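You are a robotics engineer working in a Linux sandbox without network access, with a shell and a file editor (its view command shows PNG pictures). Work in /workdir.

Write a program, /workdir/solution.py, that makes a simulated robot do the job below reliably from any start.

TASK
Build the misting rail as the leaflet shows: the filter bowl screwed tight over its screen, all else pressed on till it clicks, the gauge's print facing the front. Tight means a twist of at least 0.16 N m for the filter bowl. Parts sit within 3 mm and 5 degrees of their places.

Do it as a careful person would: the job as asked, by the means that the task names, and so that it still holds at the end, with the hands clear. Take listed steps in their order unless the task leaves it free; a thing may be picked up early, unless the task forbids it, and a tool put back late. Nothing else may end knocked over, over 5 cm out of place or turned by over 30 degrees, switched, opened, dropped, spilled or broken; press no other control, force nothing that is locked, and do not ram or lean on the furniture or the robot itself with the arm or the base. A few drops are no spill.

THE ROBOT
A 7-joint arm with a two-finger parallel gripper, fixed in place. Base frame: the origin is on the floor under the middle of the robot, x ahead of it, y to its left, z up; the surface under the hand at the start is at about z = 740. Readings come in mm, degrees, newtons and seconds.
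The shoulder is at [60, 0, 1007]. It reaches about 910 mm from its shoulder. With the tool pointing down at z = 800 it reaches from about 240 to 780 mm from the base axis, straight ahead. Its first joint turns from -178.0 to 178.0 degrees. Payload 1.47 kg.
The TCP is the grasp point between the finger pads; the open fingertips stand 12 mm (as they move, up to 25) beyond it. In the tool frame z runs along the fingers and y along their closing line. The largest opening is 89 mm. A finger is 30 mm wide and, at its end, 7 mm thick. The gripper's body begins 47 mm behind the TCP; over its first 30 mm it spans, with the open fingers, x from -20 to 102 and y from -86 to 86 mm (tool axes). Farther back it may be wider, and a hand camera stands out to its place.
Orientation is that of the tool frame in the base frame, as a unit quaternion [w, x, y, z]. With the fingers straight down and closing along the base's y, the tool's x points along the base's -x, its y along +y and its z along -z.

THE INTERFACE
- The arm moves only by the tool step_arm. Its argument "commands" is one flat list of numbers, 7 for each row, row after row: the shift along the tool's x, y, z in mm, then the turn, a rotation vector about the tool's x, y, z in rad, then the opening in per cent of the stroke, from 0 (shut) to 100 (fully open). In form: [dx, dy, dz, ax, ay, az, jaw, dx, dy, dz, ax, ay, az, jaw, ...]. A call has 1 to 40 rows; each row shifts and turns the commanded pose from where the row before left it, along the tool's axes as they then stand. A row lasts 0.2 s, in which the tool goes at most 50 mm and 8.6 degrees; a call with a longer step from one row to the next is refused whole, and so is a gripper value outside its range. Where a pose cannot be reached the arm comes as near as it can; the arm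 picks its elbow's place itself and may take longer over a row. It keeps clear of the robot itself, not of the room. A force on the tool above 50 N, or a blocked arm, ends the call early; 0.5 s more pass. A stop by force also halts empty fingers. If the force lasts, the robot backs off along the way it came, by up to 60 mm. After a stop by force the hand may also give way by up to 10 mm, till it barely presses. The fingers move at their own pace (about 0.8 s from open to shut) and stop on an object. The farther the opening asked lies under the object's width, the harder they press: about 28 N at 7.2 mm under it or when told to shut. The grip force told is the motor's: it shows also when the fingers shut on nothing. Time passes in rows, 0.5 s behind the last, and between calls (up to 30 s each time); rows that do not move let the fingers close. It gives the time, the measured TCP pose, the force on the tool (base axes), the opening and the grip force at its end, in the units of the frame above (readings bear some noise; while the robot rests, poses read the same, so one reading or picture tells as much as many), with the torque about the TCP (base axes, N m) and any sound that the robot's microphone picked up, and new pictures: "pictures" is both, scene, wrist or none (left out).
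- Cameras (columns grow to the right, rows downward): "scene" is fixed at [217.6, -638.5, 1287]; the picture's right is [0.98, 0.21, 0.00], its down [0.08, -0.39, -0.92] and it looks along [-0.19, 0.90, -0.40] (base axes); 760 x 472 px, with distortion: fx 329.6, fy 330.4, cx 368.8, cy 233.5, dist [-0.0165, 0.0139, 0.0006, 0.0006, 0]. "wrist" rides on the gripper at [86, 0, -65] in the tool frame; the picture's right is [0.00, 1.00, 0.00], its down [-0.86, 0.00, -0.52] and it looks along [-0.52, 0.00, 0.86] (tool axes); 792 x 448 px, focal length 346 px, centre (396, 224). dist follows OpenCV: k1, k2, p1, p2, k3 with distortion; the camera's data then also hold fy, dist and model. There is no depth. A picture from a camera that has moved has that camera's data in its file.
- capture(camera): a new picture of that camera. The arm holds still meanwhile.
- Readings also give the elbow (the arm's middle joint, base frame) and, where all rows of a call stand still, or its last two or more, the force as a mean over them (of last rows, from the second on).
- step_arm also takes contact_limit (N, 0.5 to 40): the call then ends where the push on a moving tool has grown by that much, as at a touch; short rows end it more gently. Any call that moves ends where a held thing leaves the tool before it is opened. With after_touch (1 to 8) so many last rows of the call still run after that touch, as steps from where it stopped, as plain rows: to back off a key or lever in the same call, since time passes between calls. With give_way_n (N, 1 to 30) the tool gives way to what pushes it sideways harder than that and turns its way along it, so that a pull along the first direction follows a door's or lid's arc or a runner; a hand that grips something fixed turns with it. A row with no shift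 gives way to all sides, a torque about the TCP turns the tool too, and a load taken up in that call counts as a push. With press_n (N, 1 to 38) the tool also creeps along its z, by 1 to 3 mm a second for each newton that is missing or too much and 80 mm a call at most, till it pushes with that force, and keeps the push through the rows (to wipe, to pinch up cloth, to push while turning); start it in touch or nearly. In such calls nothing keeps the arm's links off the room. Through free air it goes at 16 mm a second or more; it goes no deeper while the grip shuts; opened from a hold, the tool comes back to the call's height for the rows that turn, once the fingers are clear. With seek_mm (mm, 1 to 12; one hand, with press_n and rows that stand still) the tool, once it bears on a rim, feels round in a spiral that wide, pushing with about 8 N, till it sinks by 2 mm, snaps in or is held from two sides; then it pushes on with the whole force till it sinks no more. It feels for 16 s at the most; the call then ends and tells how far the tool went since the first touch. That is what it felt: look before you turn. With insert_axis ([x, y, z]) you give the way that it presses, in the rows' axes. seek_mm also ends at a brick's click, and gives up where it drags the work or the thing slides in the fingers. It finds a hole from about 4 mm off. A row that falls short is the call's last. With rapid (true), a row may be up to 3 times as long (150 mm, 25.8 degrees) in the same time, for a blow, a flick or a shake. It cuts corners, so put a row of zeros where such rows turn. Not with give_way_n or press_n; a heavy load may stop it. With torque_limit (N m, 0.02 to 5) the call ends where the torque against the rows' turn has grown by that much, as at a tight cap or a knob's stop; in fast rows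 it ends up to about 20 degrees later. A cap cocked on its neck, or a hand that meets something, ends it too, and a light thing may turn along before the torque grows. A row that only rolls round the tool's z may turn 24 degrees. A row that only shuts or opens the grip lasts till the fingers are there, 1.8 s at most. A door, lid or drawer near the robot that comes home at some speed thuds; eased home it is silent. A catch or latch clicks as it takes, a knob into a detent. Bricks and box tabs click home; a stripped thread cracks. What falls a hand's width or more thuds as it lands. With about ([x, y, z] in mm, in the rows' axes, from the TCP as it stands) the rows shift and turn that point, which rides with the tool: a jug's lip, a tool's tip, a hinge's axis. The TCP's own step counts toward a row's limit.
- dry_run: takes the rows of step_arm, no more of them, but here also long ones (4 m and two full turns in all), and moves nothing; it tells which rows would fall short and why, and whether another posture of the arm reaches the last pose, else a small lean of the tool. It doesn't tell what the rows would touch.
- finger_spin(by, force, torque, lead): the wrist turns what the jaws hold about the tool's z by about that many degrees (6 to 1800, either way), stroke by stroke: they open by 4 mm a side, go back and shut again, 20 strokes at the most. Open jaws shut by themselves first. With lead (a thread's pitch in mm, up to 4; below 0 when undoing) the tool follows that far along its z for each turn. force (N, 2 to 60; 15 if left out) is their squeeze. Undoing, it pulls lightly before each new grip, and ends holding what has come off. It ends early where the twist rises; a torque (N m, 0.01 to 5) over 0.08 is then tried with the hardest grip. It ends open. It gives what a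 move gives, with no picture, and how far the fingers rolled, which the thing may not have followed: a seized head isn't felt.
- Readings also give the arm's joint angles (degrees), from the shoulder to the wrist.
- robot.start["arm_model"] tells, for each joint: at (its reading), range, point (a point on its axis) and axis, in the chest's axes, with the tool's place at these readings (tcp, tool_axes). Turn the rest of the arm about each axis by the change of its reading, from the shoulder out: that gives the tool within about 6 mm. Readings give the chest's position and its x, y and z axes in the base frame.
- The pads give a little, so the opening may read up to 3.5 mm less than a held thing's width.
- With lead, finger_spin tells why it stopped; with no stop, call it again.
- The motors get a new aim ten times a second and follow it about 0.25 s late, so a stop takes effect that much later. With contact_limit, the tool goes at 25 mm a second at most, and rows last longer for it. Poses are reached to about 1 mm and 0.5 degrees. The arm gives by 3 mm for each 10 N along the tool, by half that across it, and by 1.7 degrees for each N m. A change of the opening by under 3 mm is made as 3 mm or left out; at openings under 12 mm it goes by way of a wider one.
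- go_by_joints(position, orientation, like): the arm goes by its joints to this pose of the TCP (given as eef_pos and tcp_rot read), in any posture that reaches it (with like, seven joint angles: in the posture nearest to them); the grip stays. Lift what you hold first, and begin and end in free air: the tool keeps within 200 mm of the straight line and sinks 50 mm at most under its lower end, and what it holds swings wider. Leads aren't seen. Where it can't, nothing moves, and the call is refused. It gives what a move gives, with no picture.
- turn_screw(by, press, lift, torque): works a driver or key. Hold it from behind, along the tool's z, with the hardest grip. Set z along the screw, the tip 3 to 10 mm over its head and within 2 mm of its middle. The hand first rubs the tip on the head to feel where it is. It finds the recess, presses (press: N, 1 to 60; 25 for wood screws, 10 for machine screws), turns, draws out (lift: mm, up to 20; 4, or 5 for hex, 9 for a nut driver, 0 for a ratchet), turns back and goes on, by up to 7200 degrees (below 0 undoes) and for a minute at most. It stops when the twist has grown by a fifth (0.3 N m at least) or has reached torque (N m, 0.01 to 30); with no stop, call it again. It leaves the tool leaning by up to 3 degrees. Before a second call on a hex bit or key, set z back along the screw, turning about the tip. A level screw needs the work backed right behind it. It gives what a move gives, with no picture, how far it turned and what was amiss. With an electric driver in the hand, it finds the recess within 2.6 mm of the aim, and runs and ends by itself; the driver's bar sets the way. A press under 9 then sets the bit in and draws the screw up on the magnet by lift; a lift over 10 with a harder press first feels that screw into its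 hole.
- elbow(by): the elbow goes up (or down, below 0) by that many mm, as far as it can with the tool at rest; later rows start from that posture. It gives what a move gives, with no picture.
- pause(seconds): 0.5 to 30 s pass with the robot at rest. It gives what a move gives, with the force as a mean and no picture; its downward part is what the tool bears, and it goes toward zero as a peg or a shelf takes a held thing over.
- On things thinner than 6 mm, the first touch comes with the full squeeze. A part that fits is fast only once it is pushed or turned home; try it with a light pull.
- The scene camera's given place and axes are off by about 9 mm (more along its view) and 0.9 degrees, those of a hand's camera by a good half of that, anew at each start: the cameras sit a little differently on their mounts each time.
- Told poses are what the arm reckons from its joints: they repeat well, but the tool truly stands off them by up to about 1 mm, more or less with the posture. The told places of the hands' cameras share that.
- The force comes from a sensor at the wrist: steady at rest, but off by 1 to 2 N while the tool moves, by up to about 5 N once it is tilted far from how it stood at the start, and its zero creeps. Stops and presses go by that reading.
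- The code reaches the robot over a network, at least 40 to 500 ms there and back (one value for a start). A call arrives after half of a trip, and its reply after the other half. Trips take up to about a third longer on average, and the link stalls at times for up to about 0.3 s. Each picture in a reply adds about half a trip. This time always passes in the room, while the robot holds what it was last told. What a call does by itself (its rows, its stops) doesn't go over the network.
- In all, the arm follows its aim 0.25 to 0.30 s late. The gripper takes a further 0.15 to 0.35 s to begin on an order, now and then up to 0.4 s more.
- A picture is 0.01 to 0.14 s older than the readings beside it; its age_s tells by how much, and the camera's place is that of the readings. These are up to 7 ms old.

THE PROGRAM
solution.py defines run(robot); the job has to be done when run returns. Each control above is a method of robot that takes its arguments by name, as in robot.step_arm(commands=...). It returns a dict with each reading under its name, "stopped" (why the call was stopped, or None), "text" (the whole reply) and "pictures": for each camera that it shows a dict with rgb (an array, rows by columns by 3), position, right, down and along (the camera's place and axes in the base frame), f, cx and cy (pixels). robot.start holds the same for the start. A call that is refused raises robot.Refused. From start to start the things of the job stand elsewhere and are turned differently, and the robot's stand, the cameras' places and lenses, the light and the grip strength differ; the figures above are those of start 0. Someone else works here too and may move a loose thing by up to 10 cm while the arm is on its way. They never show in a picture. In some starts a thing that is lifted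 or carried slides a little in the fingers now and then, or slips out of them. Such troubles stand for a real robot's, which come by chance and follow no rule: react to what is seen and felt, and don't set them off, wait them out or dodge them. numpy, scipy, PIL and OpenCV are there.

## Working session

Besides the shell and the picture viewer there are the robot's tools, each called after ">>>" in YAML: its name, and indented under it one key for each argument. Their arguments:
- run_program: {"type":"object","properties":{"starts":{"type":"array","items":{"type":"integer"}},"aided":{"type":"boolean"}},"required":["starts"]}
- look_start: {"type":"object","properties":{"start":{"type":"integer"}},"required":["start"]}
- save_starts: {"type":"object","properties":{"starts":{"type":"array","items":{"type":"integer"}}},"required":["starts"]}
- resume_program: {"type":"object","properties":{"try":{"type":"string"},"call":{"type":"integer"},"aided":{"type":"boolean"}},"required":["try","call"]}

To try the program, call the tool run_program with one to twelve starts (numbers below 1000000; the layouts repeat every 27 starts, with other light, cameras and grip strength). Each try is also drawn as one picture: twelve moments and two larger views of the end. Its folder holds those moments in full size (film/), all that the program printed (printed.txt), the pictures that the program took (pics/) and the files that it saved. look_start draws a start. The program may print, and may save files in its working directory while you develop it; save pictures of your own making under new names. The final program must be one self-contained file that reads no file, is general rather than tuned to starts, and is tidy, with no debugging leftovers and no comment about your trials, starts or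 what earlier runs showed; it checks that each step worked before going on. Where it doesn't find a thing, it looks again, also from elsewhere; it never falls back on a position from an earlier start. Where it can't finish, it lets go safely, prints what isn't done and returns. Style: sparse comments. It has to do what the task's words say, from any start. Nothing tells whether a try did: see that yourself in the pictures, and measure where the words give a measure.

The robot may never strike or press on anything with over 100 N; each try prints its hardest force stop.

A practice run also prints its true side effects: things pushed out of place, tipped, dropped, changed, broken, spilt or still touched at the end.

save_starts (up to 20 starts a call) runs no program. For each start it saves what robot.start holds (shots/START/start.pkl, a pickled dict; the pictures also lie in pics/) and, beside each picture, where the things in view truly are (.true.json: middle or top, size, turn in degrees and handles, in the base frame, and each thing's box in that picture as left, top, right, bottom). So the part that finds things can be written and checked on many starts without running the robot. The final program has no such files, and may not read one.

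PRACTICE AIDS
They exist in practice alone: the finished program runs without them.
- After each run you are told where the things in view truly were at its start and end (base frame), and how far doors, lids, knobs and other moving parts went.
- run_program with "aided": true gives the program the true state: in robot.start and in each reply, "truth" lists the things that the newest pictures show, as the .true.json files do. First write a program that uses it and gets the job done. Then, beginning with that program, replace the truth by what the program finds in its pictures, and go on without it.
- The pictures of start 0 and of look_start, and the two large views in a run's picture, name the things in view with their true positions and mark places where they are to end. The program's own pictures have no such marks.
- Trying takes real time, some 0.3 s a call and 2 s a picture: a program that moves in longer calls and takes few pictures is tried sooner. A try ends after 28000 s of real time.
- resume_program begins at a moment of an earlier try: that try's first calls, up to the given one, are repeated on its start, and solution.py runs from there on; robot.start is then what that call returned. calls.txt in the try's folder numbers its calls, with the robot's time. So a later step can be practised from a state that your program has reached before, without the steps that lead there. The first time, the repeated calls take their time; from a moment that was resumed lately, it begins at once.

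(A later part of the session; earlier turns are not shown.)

View /workdir/pics/m.png

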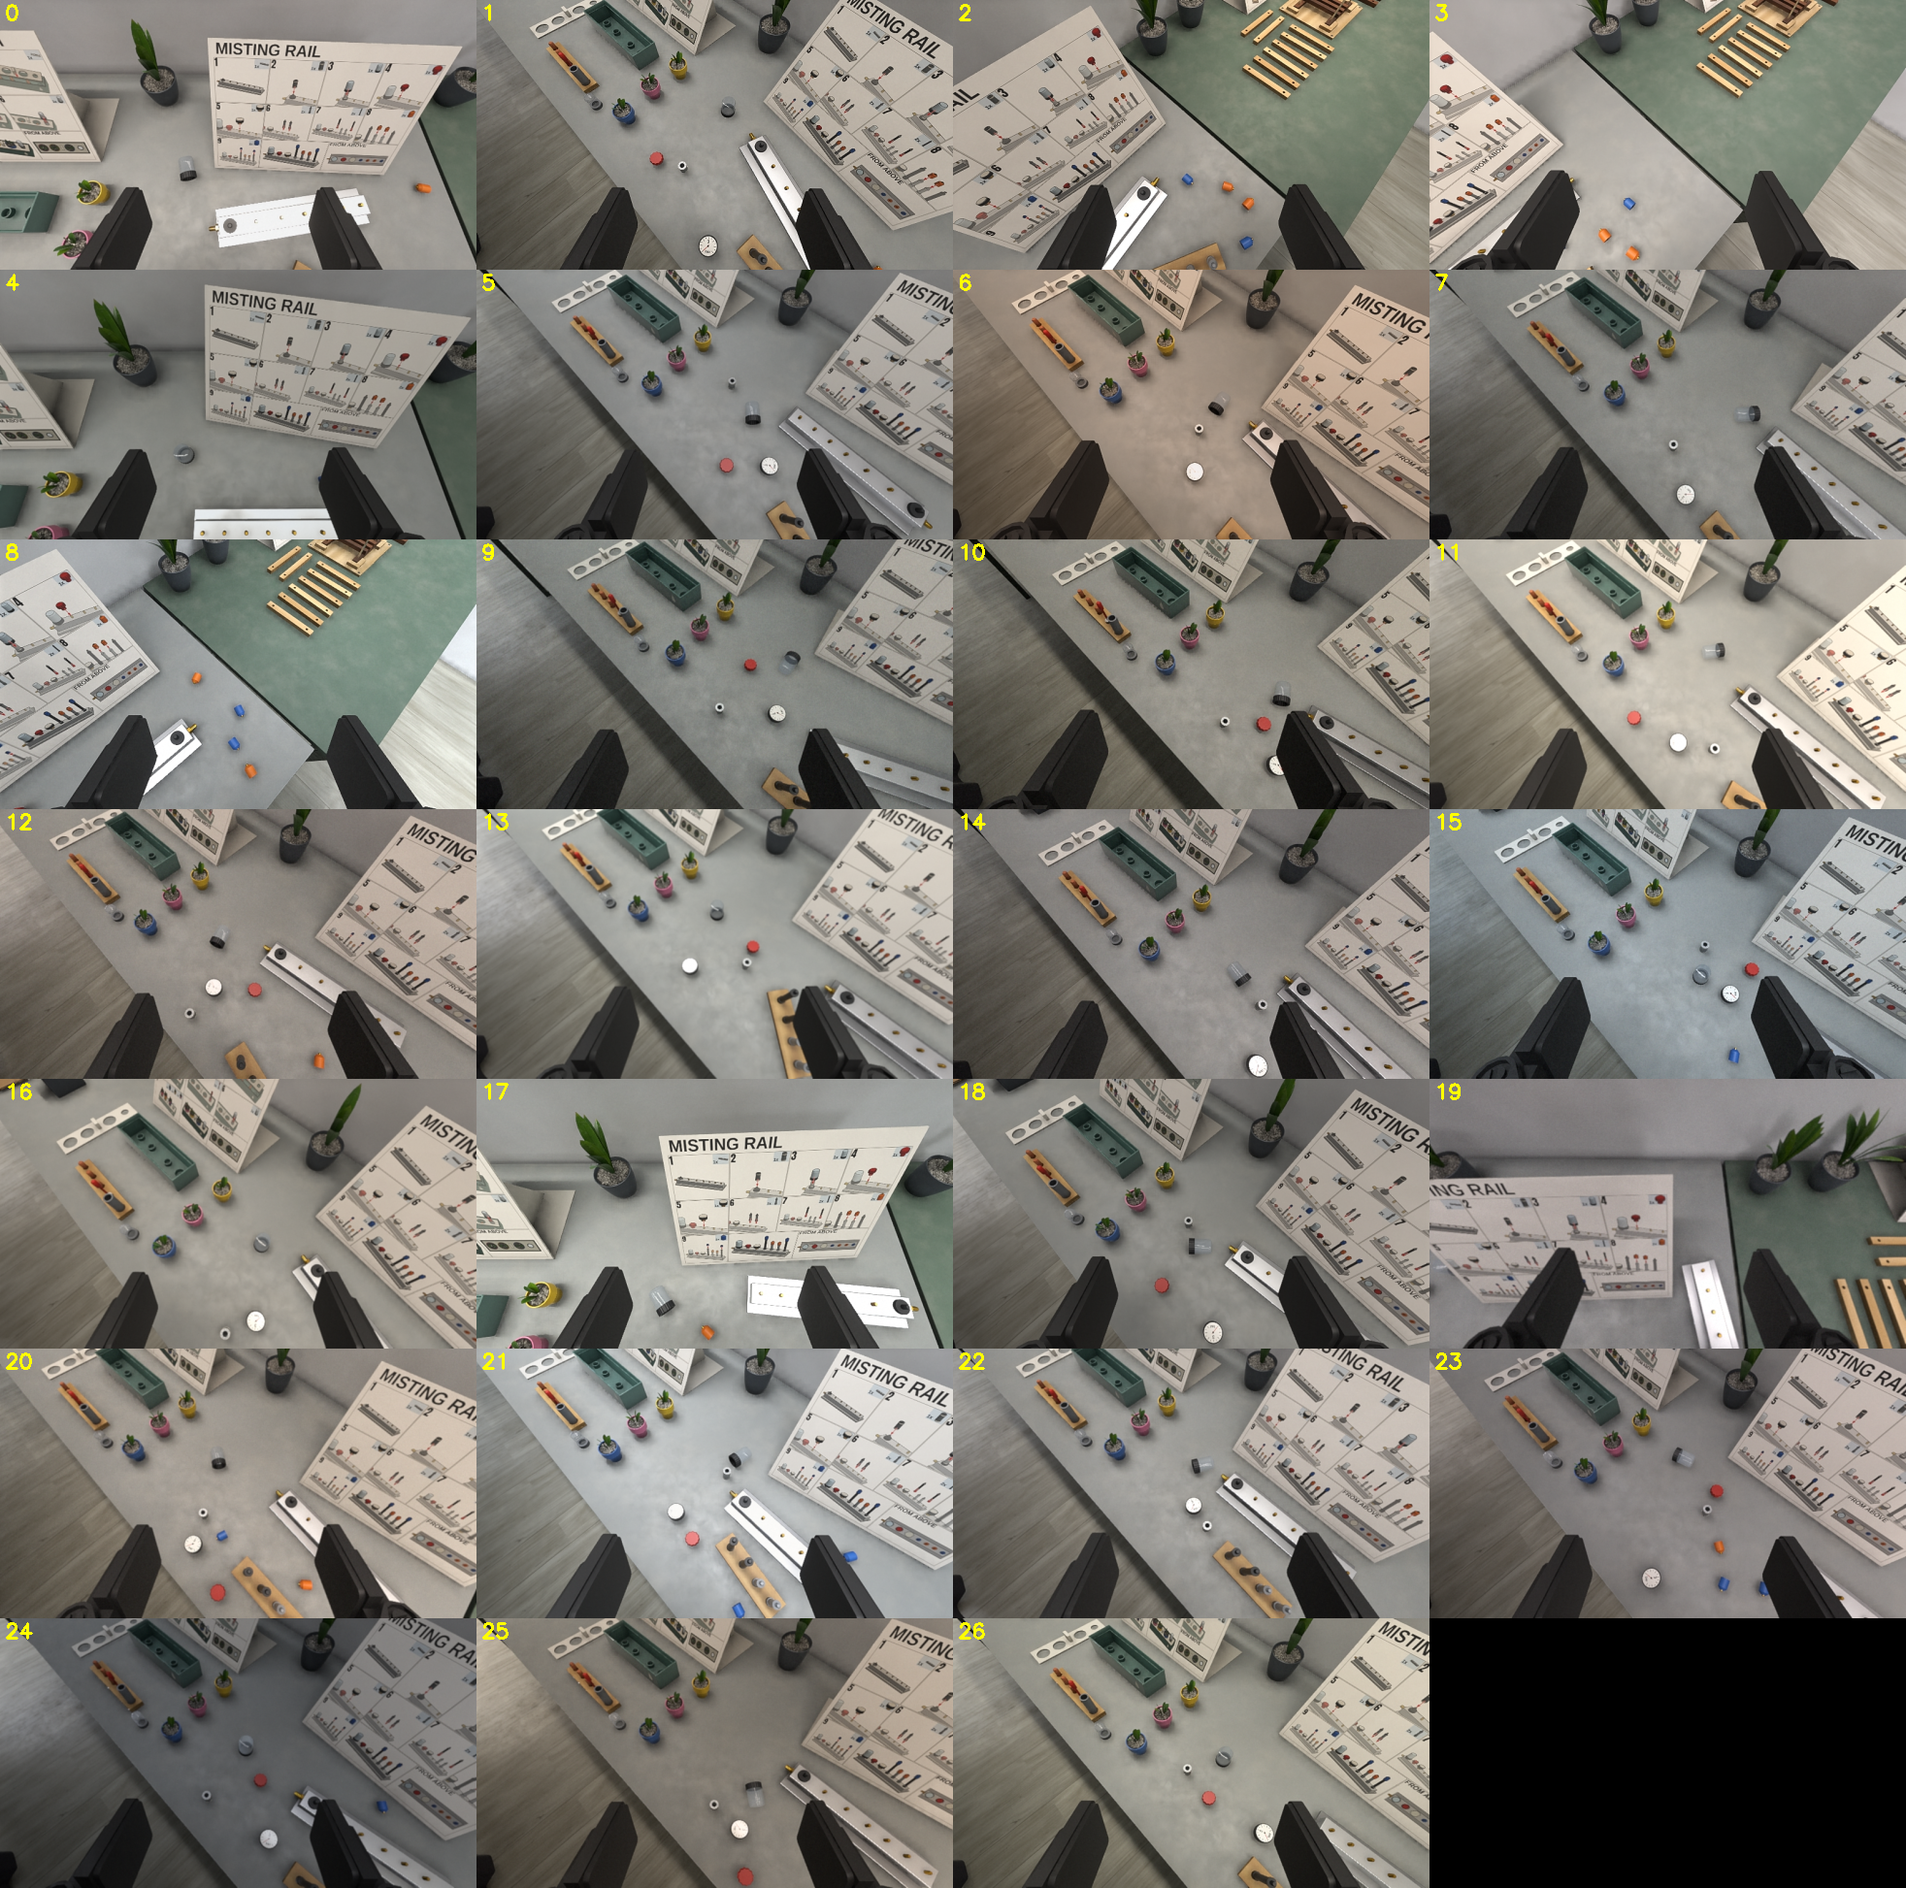

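```bash
cd /workdir && python - <<'E'
import pickle,cv2,numpy as np
L=pickle.load(open('sv/5.pkl','rb'))
print(L[1]['truth'][0] if isinstance(L[1]['truth'],list) else str(L[1]['truth'])[:600])
names=['filter bowl','filter screen','valve wheel','pressure gauge','blue nozzle','orange nozzle','long riser','short riser','sight cap']
TR={}
rows=[]
for s in range(27):
    L=pickle.load(open(f'sv/{s}.pkl','rb'))
    tr={}
    for o in L:
        for t in o['truth']:
            tr[(t['name'],tuple(np.round(t.get('middle',t.get('top')),-0)))]=t
    TR[s]=list(tr.values())
    row=[]
    for n in names:
        best=None
        for t in TR[s]:
            if t['name']!=n: continue
            for o in L[:4]:
                p=o['pictures']['wrist']; c=np.array([p['right'],p['down'],p['along']])@(np.array(t['middle'])-p['position']); uv=c[:2]/c[2]*346+[396,224]
                if not(30<uv[0]<760 and 30<uv[1]<420): continue
                if uv[1]>290 and (110<uv[0]<290 or 500<uv[0]<700): continue
                d=np.hypot(*(uv-[396,224]))
                if best is None or d<best[0]: best=(d,uv,p['rgb'])
        if best is None: row.append(np.zeros((104,104,3),np.uint8)); continue
        row.append(cv2.resize(cv2.getRectSubPix(best[2],(52,52),tuple(best[1]))[...,::-1],None,fx=2,fy=2,interpolation=cv2.INTER_CUBIC))
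    rows.append(np.hstack(row))
rows.append(0*rows[0])
cv2.imwrite('pics/m.png',np.hstack([np.vstack(rows[:14]),np.vstack(rows[14:])]))
pickle.dump(TR,open('sv/truth.pkl','wb'))
for s in range(27):
    m=[t for t in TR[s] if t['name']=='mist manifold'][0]; a=np.radians(m['turn_deg'] if 'turn_deg' in m else m['yaw'] if 'yaw' in m else 0)
    print(s,len(TR[s]),end='; ')
print(m)
E
```

```text
{'name': 'mist manifold', 'centre': [724.0, 224.0, 768.0], 'size': [356.0, 80.0, 57.0], 'yaw': 90.0, 'tilt': 0, 'foot_top_z': [740.0, 797.0]}AttributeError: 'NoneType' object has no attribute 'rint'

The above exception was the direct cause of the following exception:

Traceback (most recent call last):
  File "<stdin>", line 12, in <module>
TypeError: loop of ufunc does not support argument 0 of type NoneType which has no callable rint method
```

View /workdir/pics/m.png

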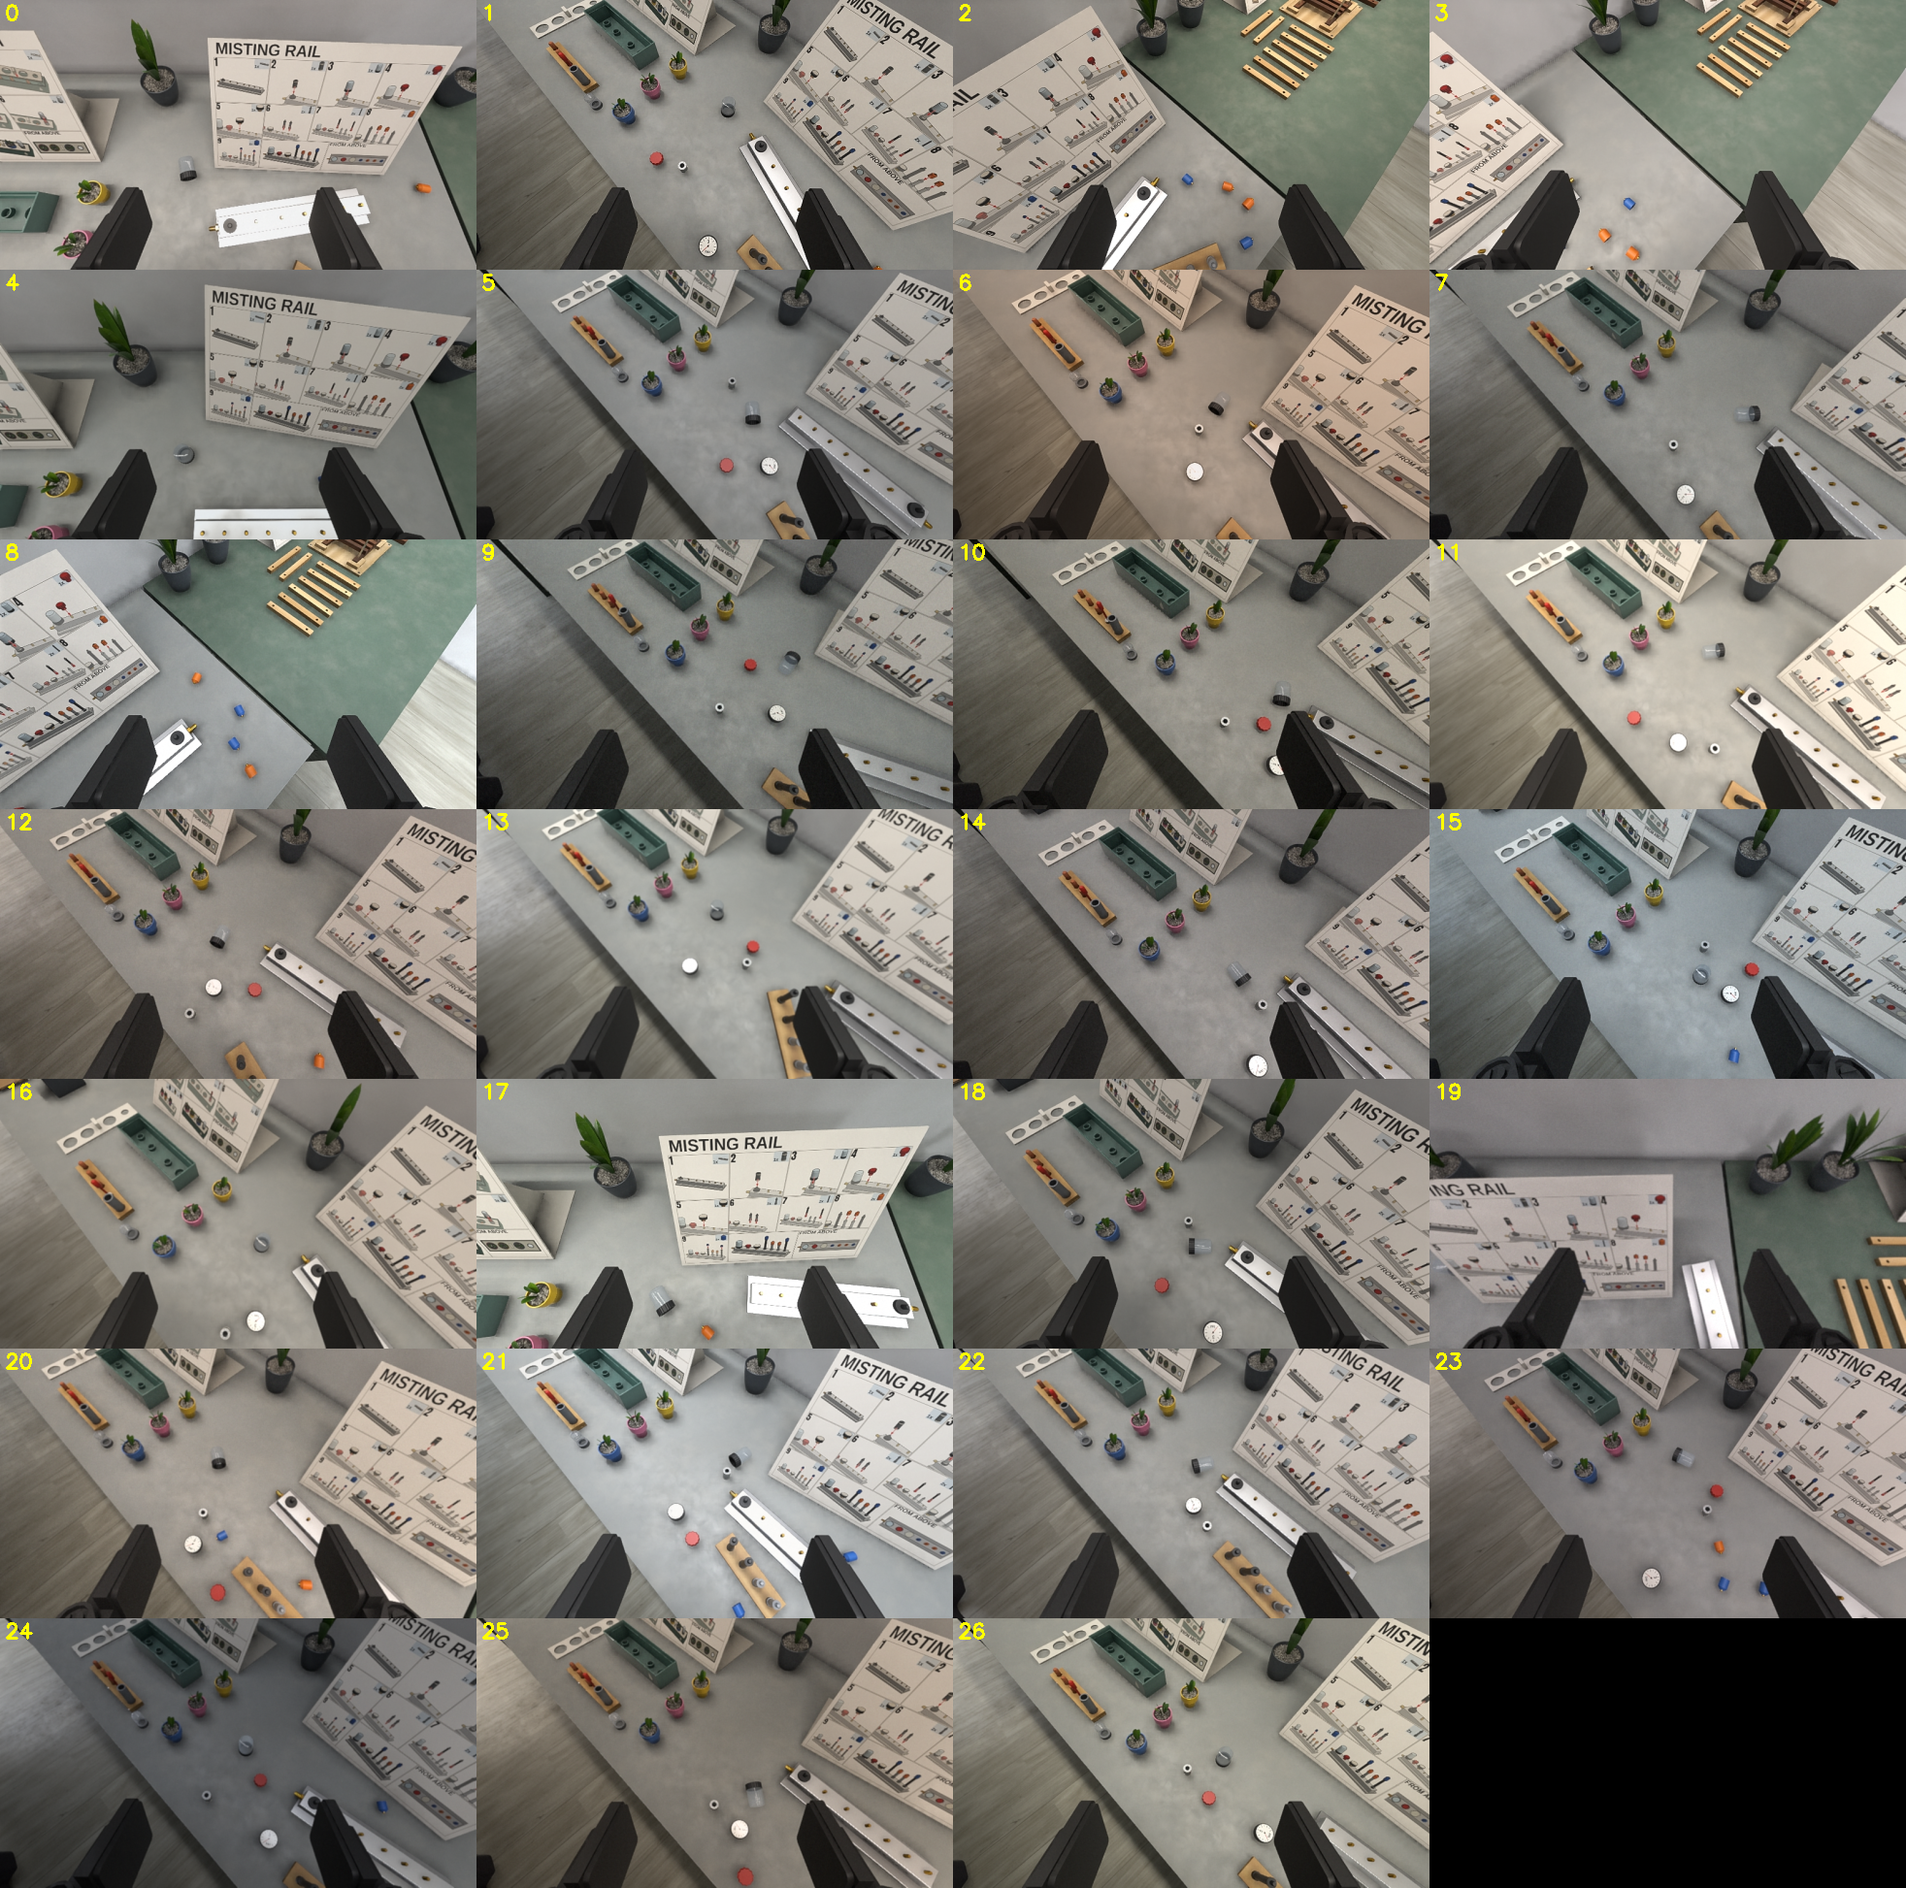

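```bash
cd /workdir && rm pics/m.png; python - <<'E'
import pickle,cv2,numpy as np
names=['filter bowl','filter screen','valve wheel','pressure gauge','blue nozzle','orange nozzle','long riser','short riser','sight cap']
TR={}
rows=[]
for s in range(27):
    L=pickle.load(open(f'sv/{s}.pkl','rb'))
    tr={}
    for o in L:
        for t in o['truth']:
            if 'centre' in t and not any(k[0]==t['name'] and np.linalg.norm(np.subtract(k[1],t['centre']))<8 for k in tr): tr[(t['name'],tuple(t['centre']))]=t
    TR[s]=list(tr.values())
    row=[]
    for n in names:
        best=None
        for t in TR[s]:
            if t['name']!=n: continue
            for o in L[:4]:
                p=o['pictures']['wrist']; c=np.array([p['right'],p['down'],p['along']])@(np.array(t['centre'])-p['position']); uv=c[:2]/c[2]*346+[396,224]
                if not(30<uv[0]<760 and 30<uv[1]<420): continue
                if uv[1]>290 and (110<uv[0]<290 or 500<uv[0]<700): continue
                d=np.hypot(*(uv-[396,224]))
                if best is None or d<best[0]: best=(d,uv,p['rgb'])
        if best is None: row.append(np.zeros((104,104,3),np.uint8)); continue
        row.append(cv2.resize(cv2.getRectSubPix(best[2],(52,52),tuple(best[1]))[...,::-1],None,fx=2,fy=2,interpolation=cv2.INTER_CUBIC))
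    rows.append(np.hstack(row))
rows.append(0*rows[0])
cv2.imwrite('pics/m.png',np.hstack([np.vstack(rows[:14]),np.vstack(rows[14:])]))
pickle.dump(TR,open('sv/truth.pkl','wb'))
for s in range(27):
    m=[t for t in TR[s] if t['name']=='mist manifold'][0]; a=np.radians(m['yaw']); u=np.array([np.cos(a),np.sin(a)])
    print(s,[int(np.linalg.norm(np.array(m['centre'][:2])+u*(3.2+d)-[60,0])) for d in(-135.1,-80,-25,25,67,109,151)],end=' ')
    if s%3==2: print()
E
```

```text
0 [570, 579, 593, 610, 627, 646, 667] 1 [747, 703, 659, 622, 592, 563, 536] 2 [640, 602, 568, 540, 519, 500, 485] 
3 [676, 655, 638, 627, 621, 617, 616] 4 [536, 517, 503, 496, 493, 494, 499] 5 [670, 680, 694, 710, 726, 744, 764] 
6 [707, 678, 652, 631, 617, 605, 596] 7 [640, 646, 657, 671, 685, 701, 720] 8 [630, 604, 583, 567, 557, 550, 547] 
9 [716, 694, 676, 663, 655, 649, 646] 10 [716, 709, 706, 708, 712, 718, 727] 11 [736, 711, 689, 673, 662, 653, 647] 
12 [749, 723, 700, 682, 670, 660, 652] 13 [701, 687, 678, 674, 673, 675, 680] 14 [714, 690, 670, 655, 645, 637, 633] 
15 [624, 615, 611, 611, 615, 621, 631] 16 [659, 624, 593, 567, 547, 531, 517] 17 [676, 651, 630, 615, 605, 597, 593] 
18 [669, 643, 622, 606, 595, 588, 583] 19 [369, 417, 466, 511, 550, 590, 629] 20 [728, 694, 662, 636, 616, 599, 584] 
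21 [726, 693, 662, 637, 618, 602, 588] 22 [769, 738, 710, 687, 670, 656, 644] 23 [632, 621, 615, 614, 615, 620, 628] 
24 [668, 650, 635, 626, 622, 620, 621] 25 [737, 713, 692, 677, 667, 660, 655] 26 [655, 647, 644, 645, 649, 655, 664] 
```

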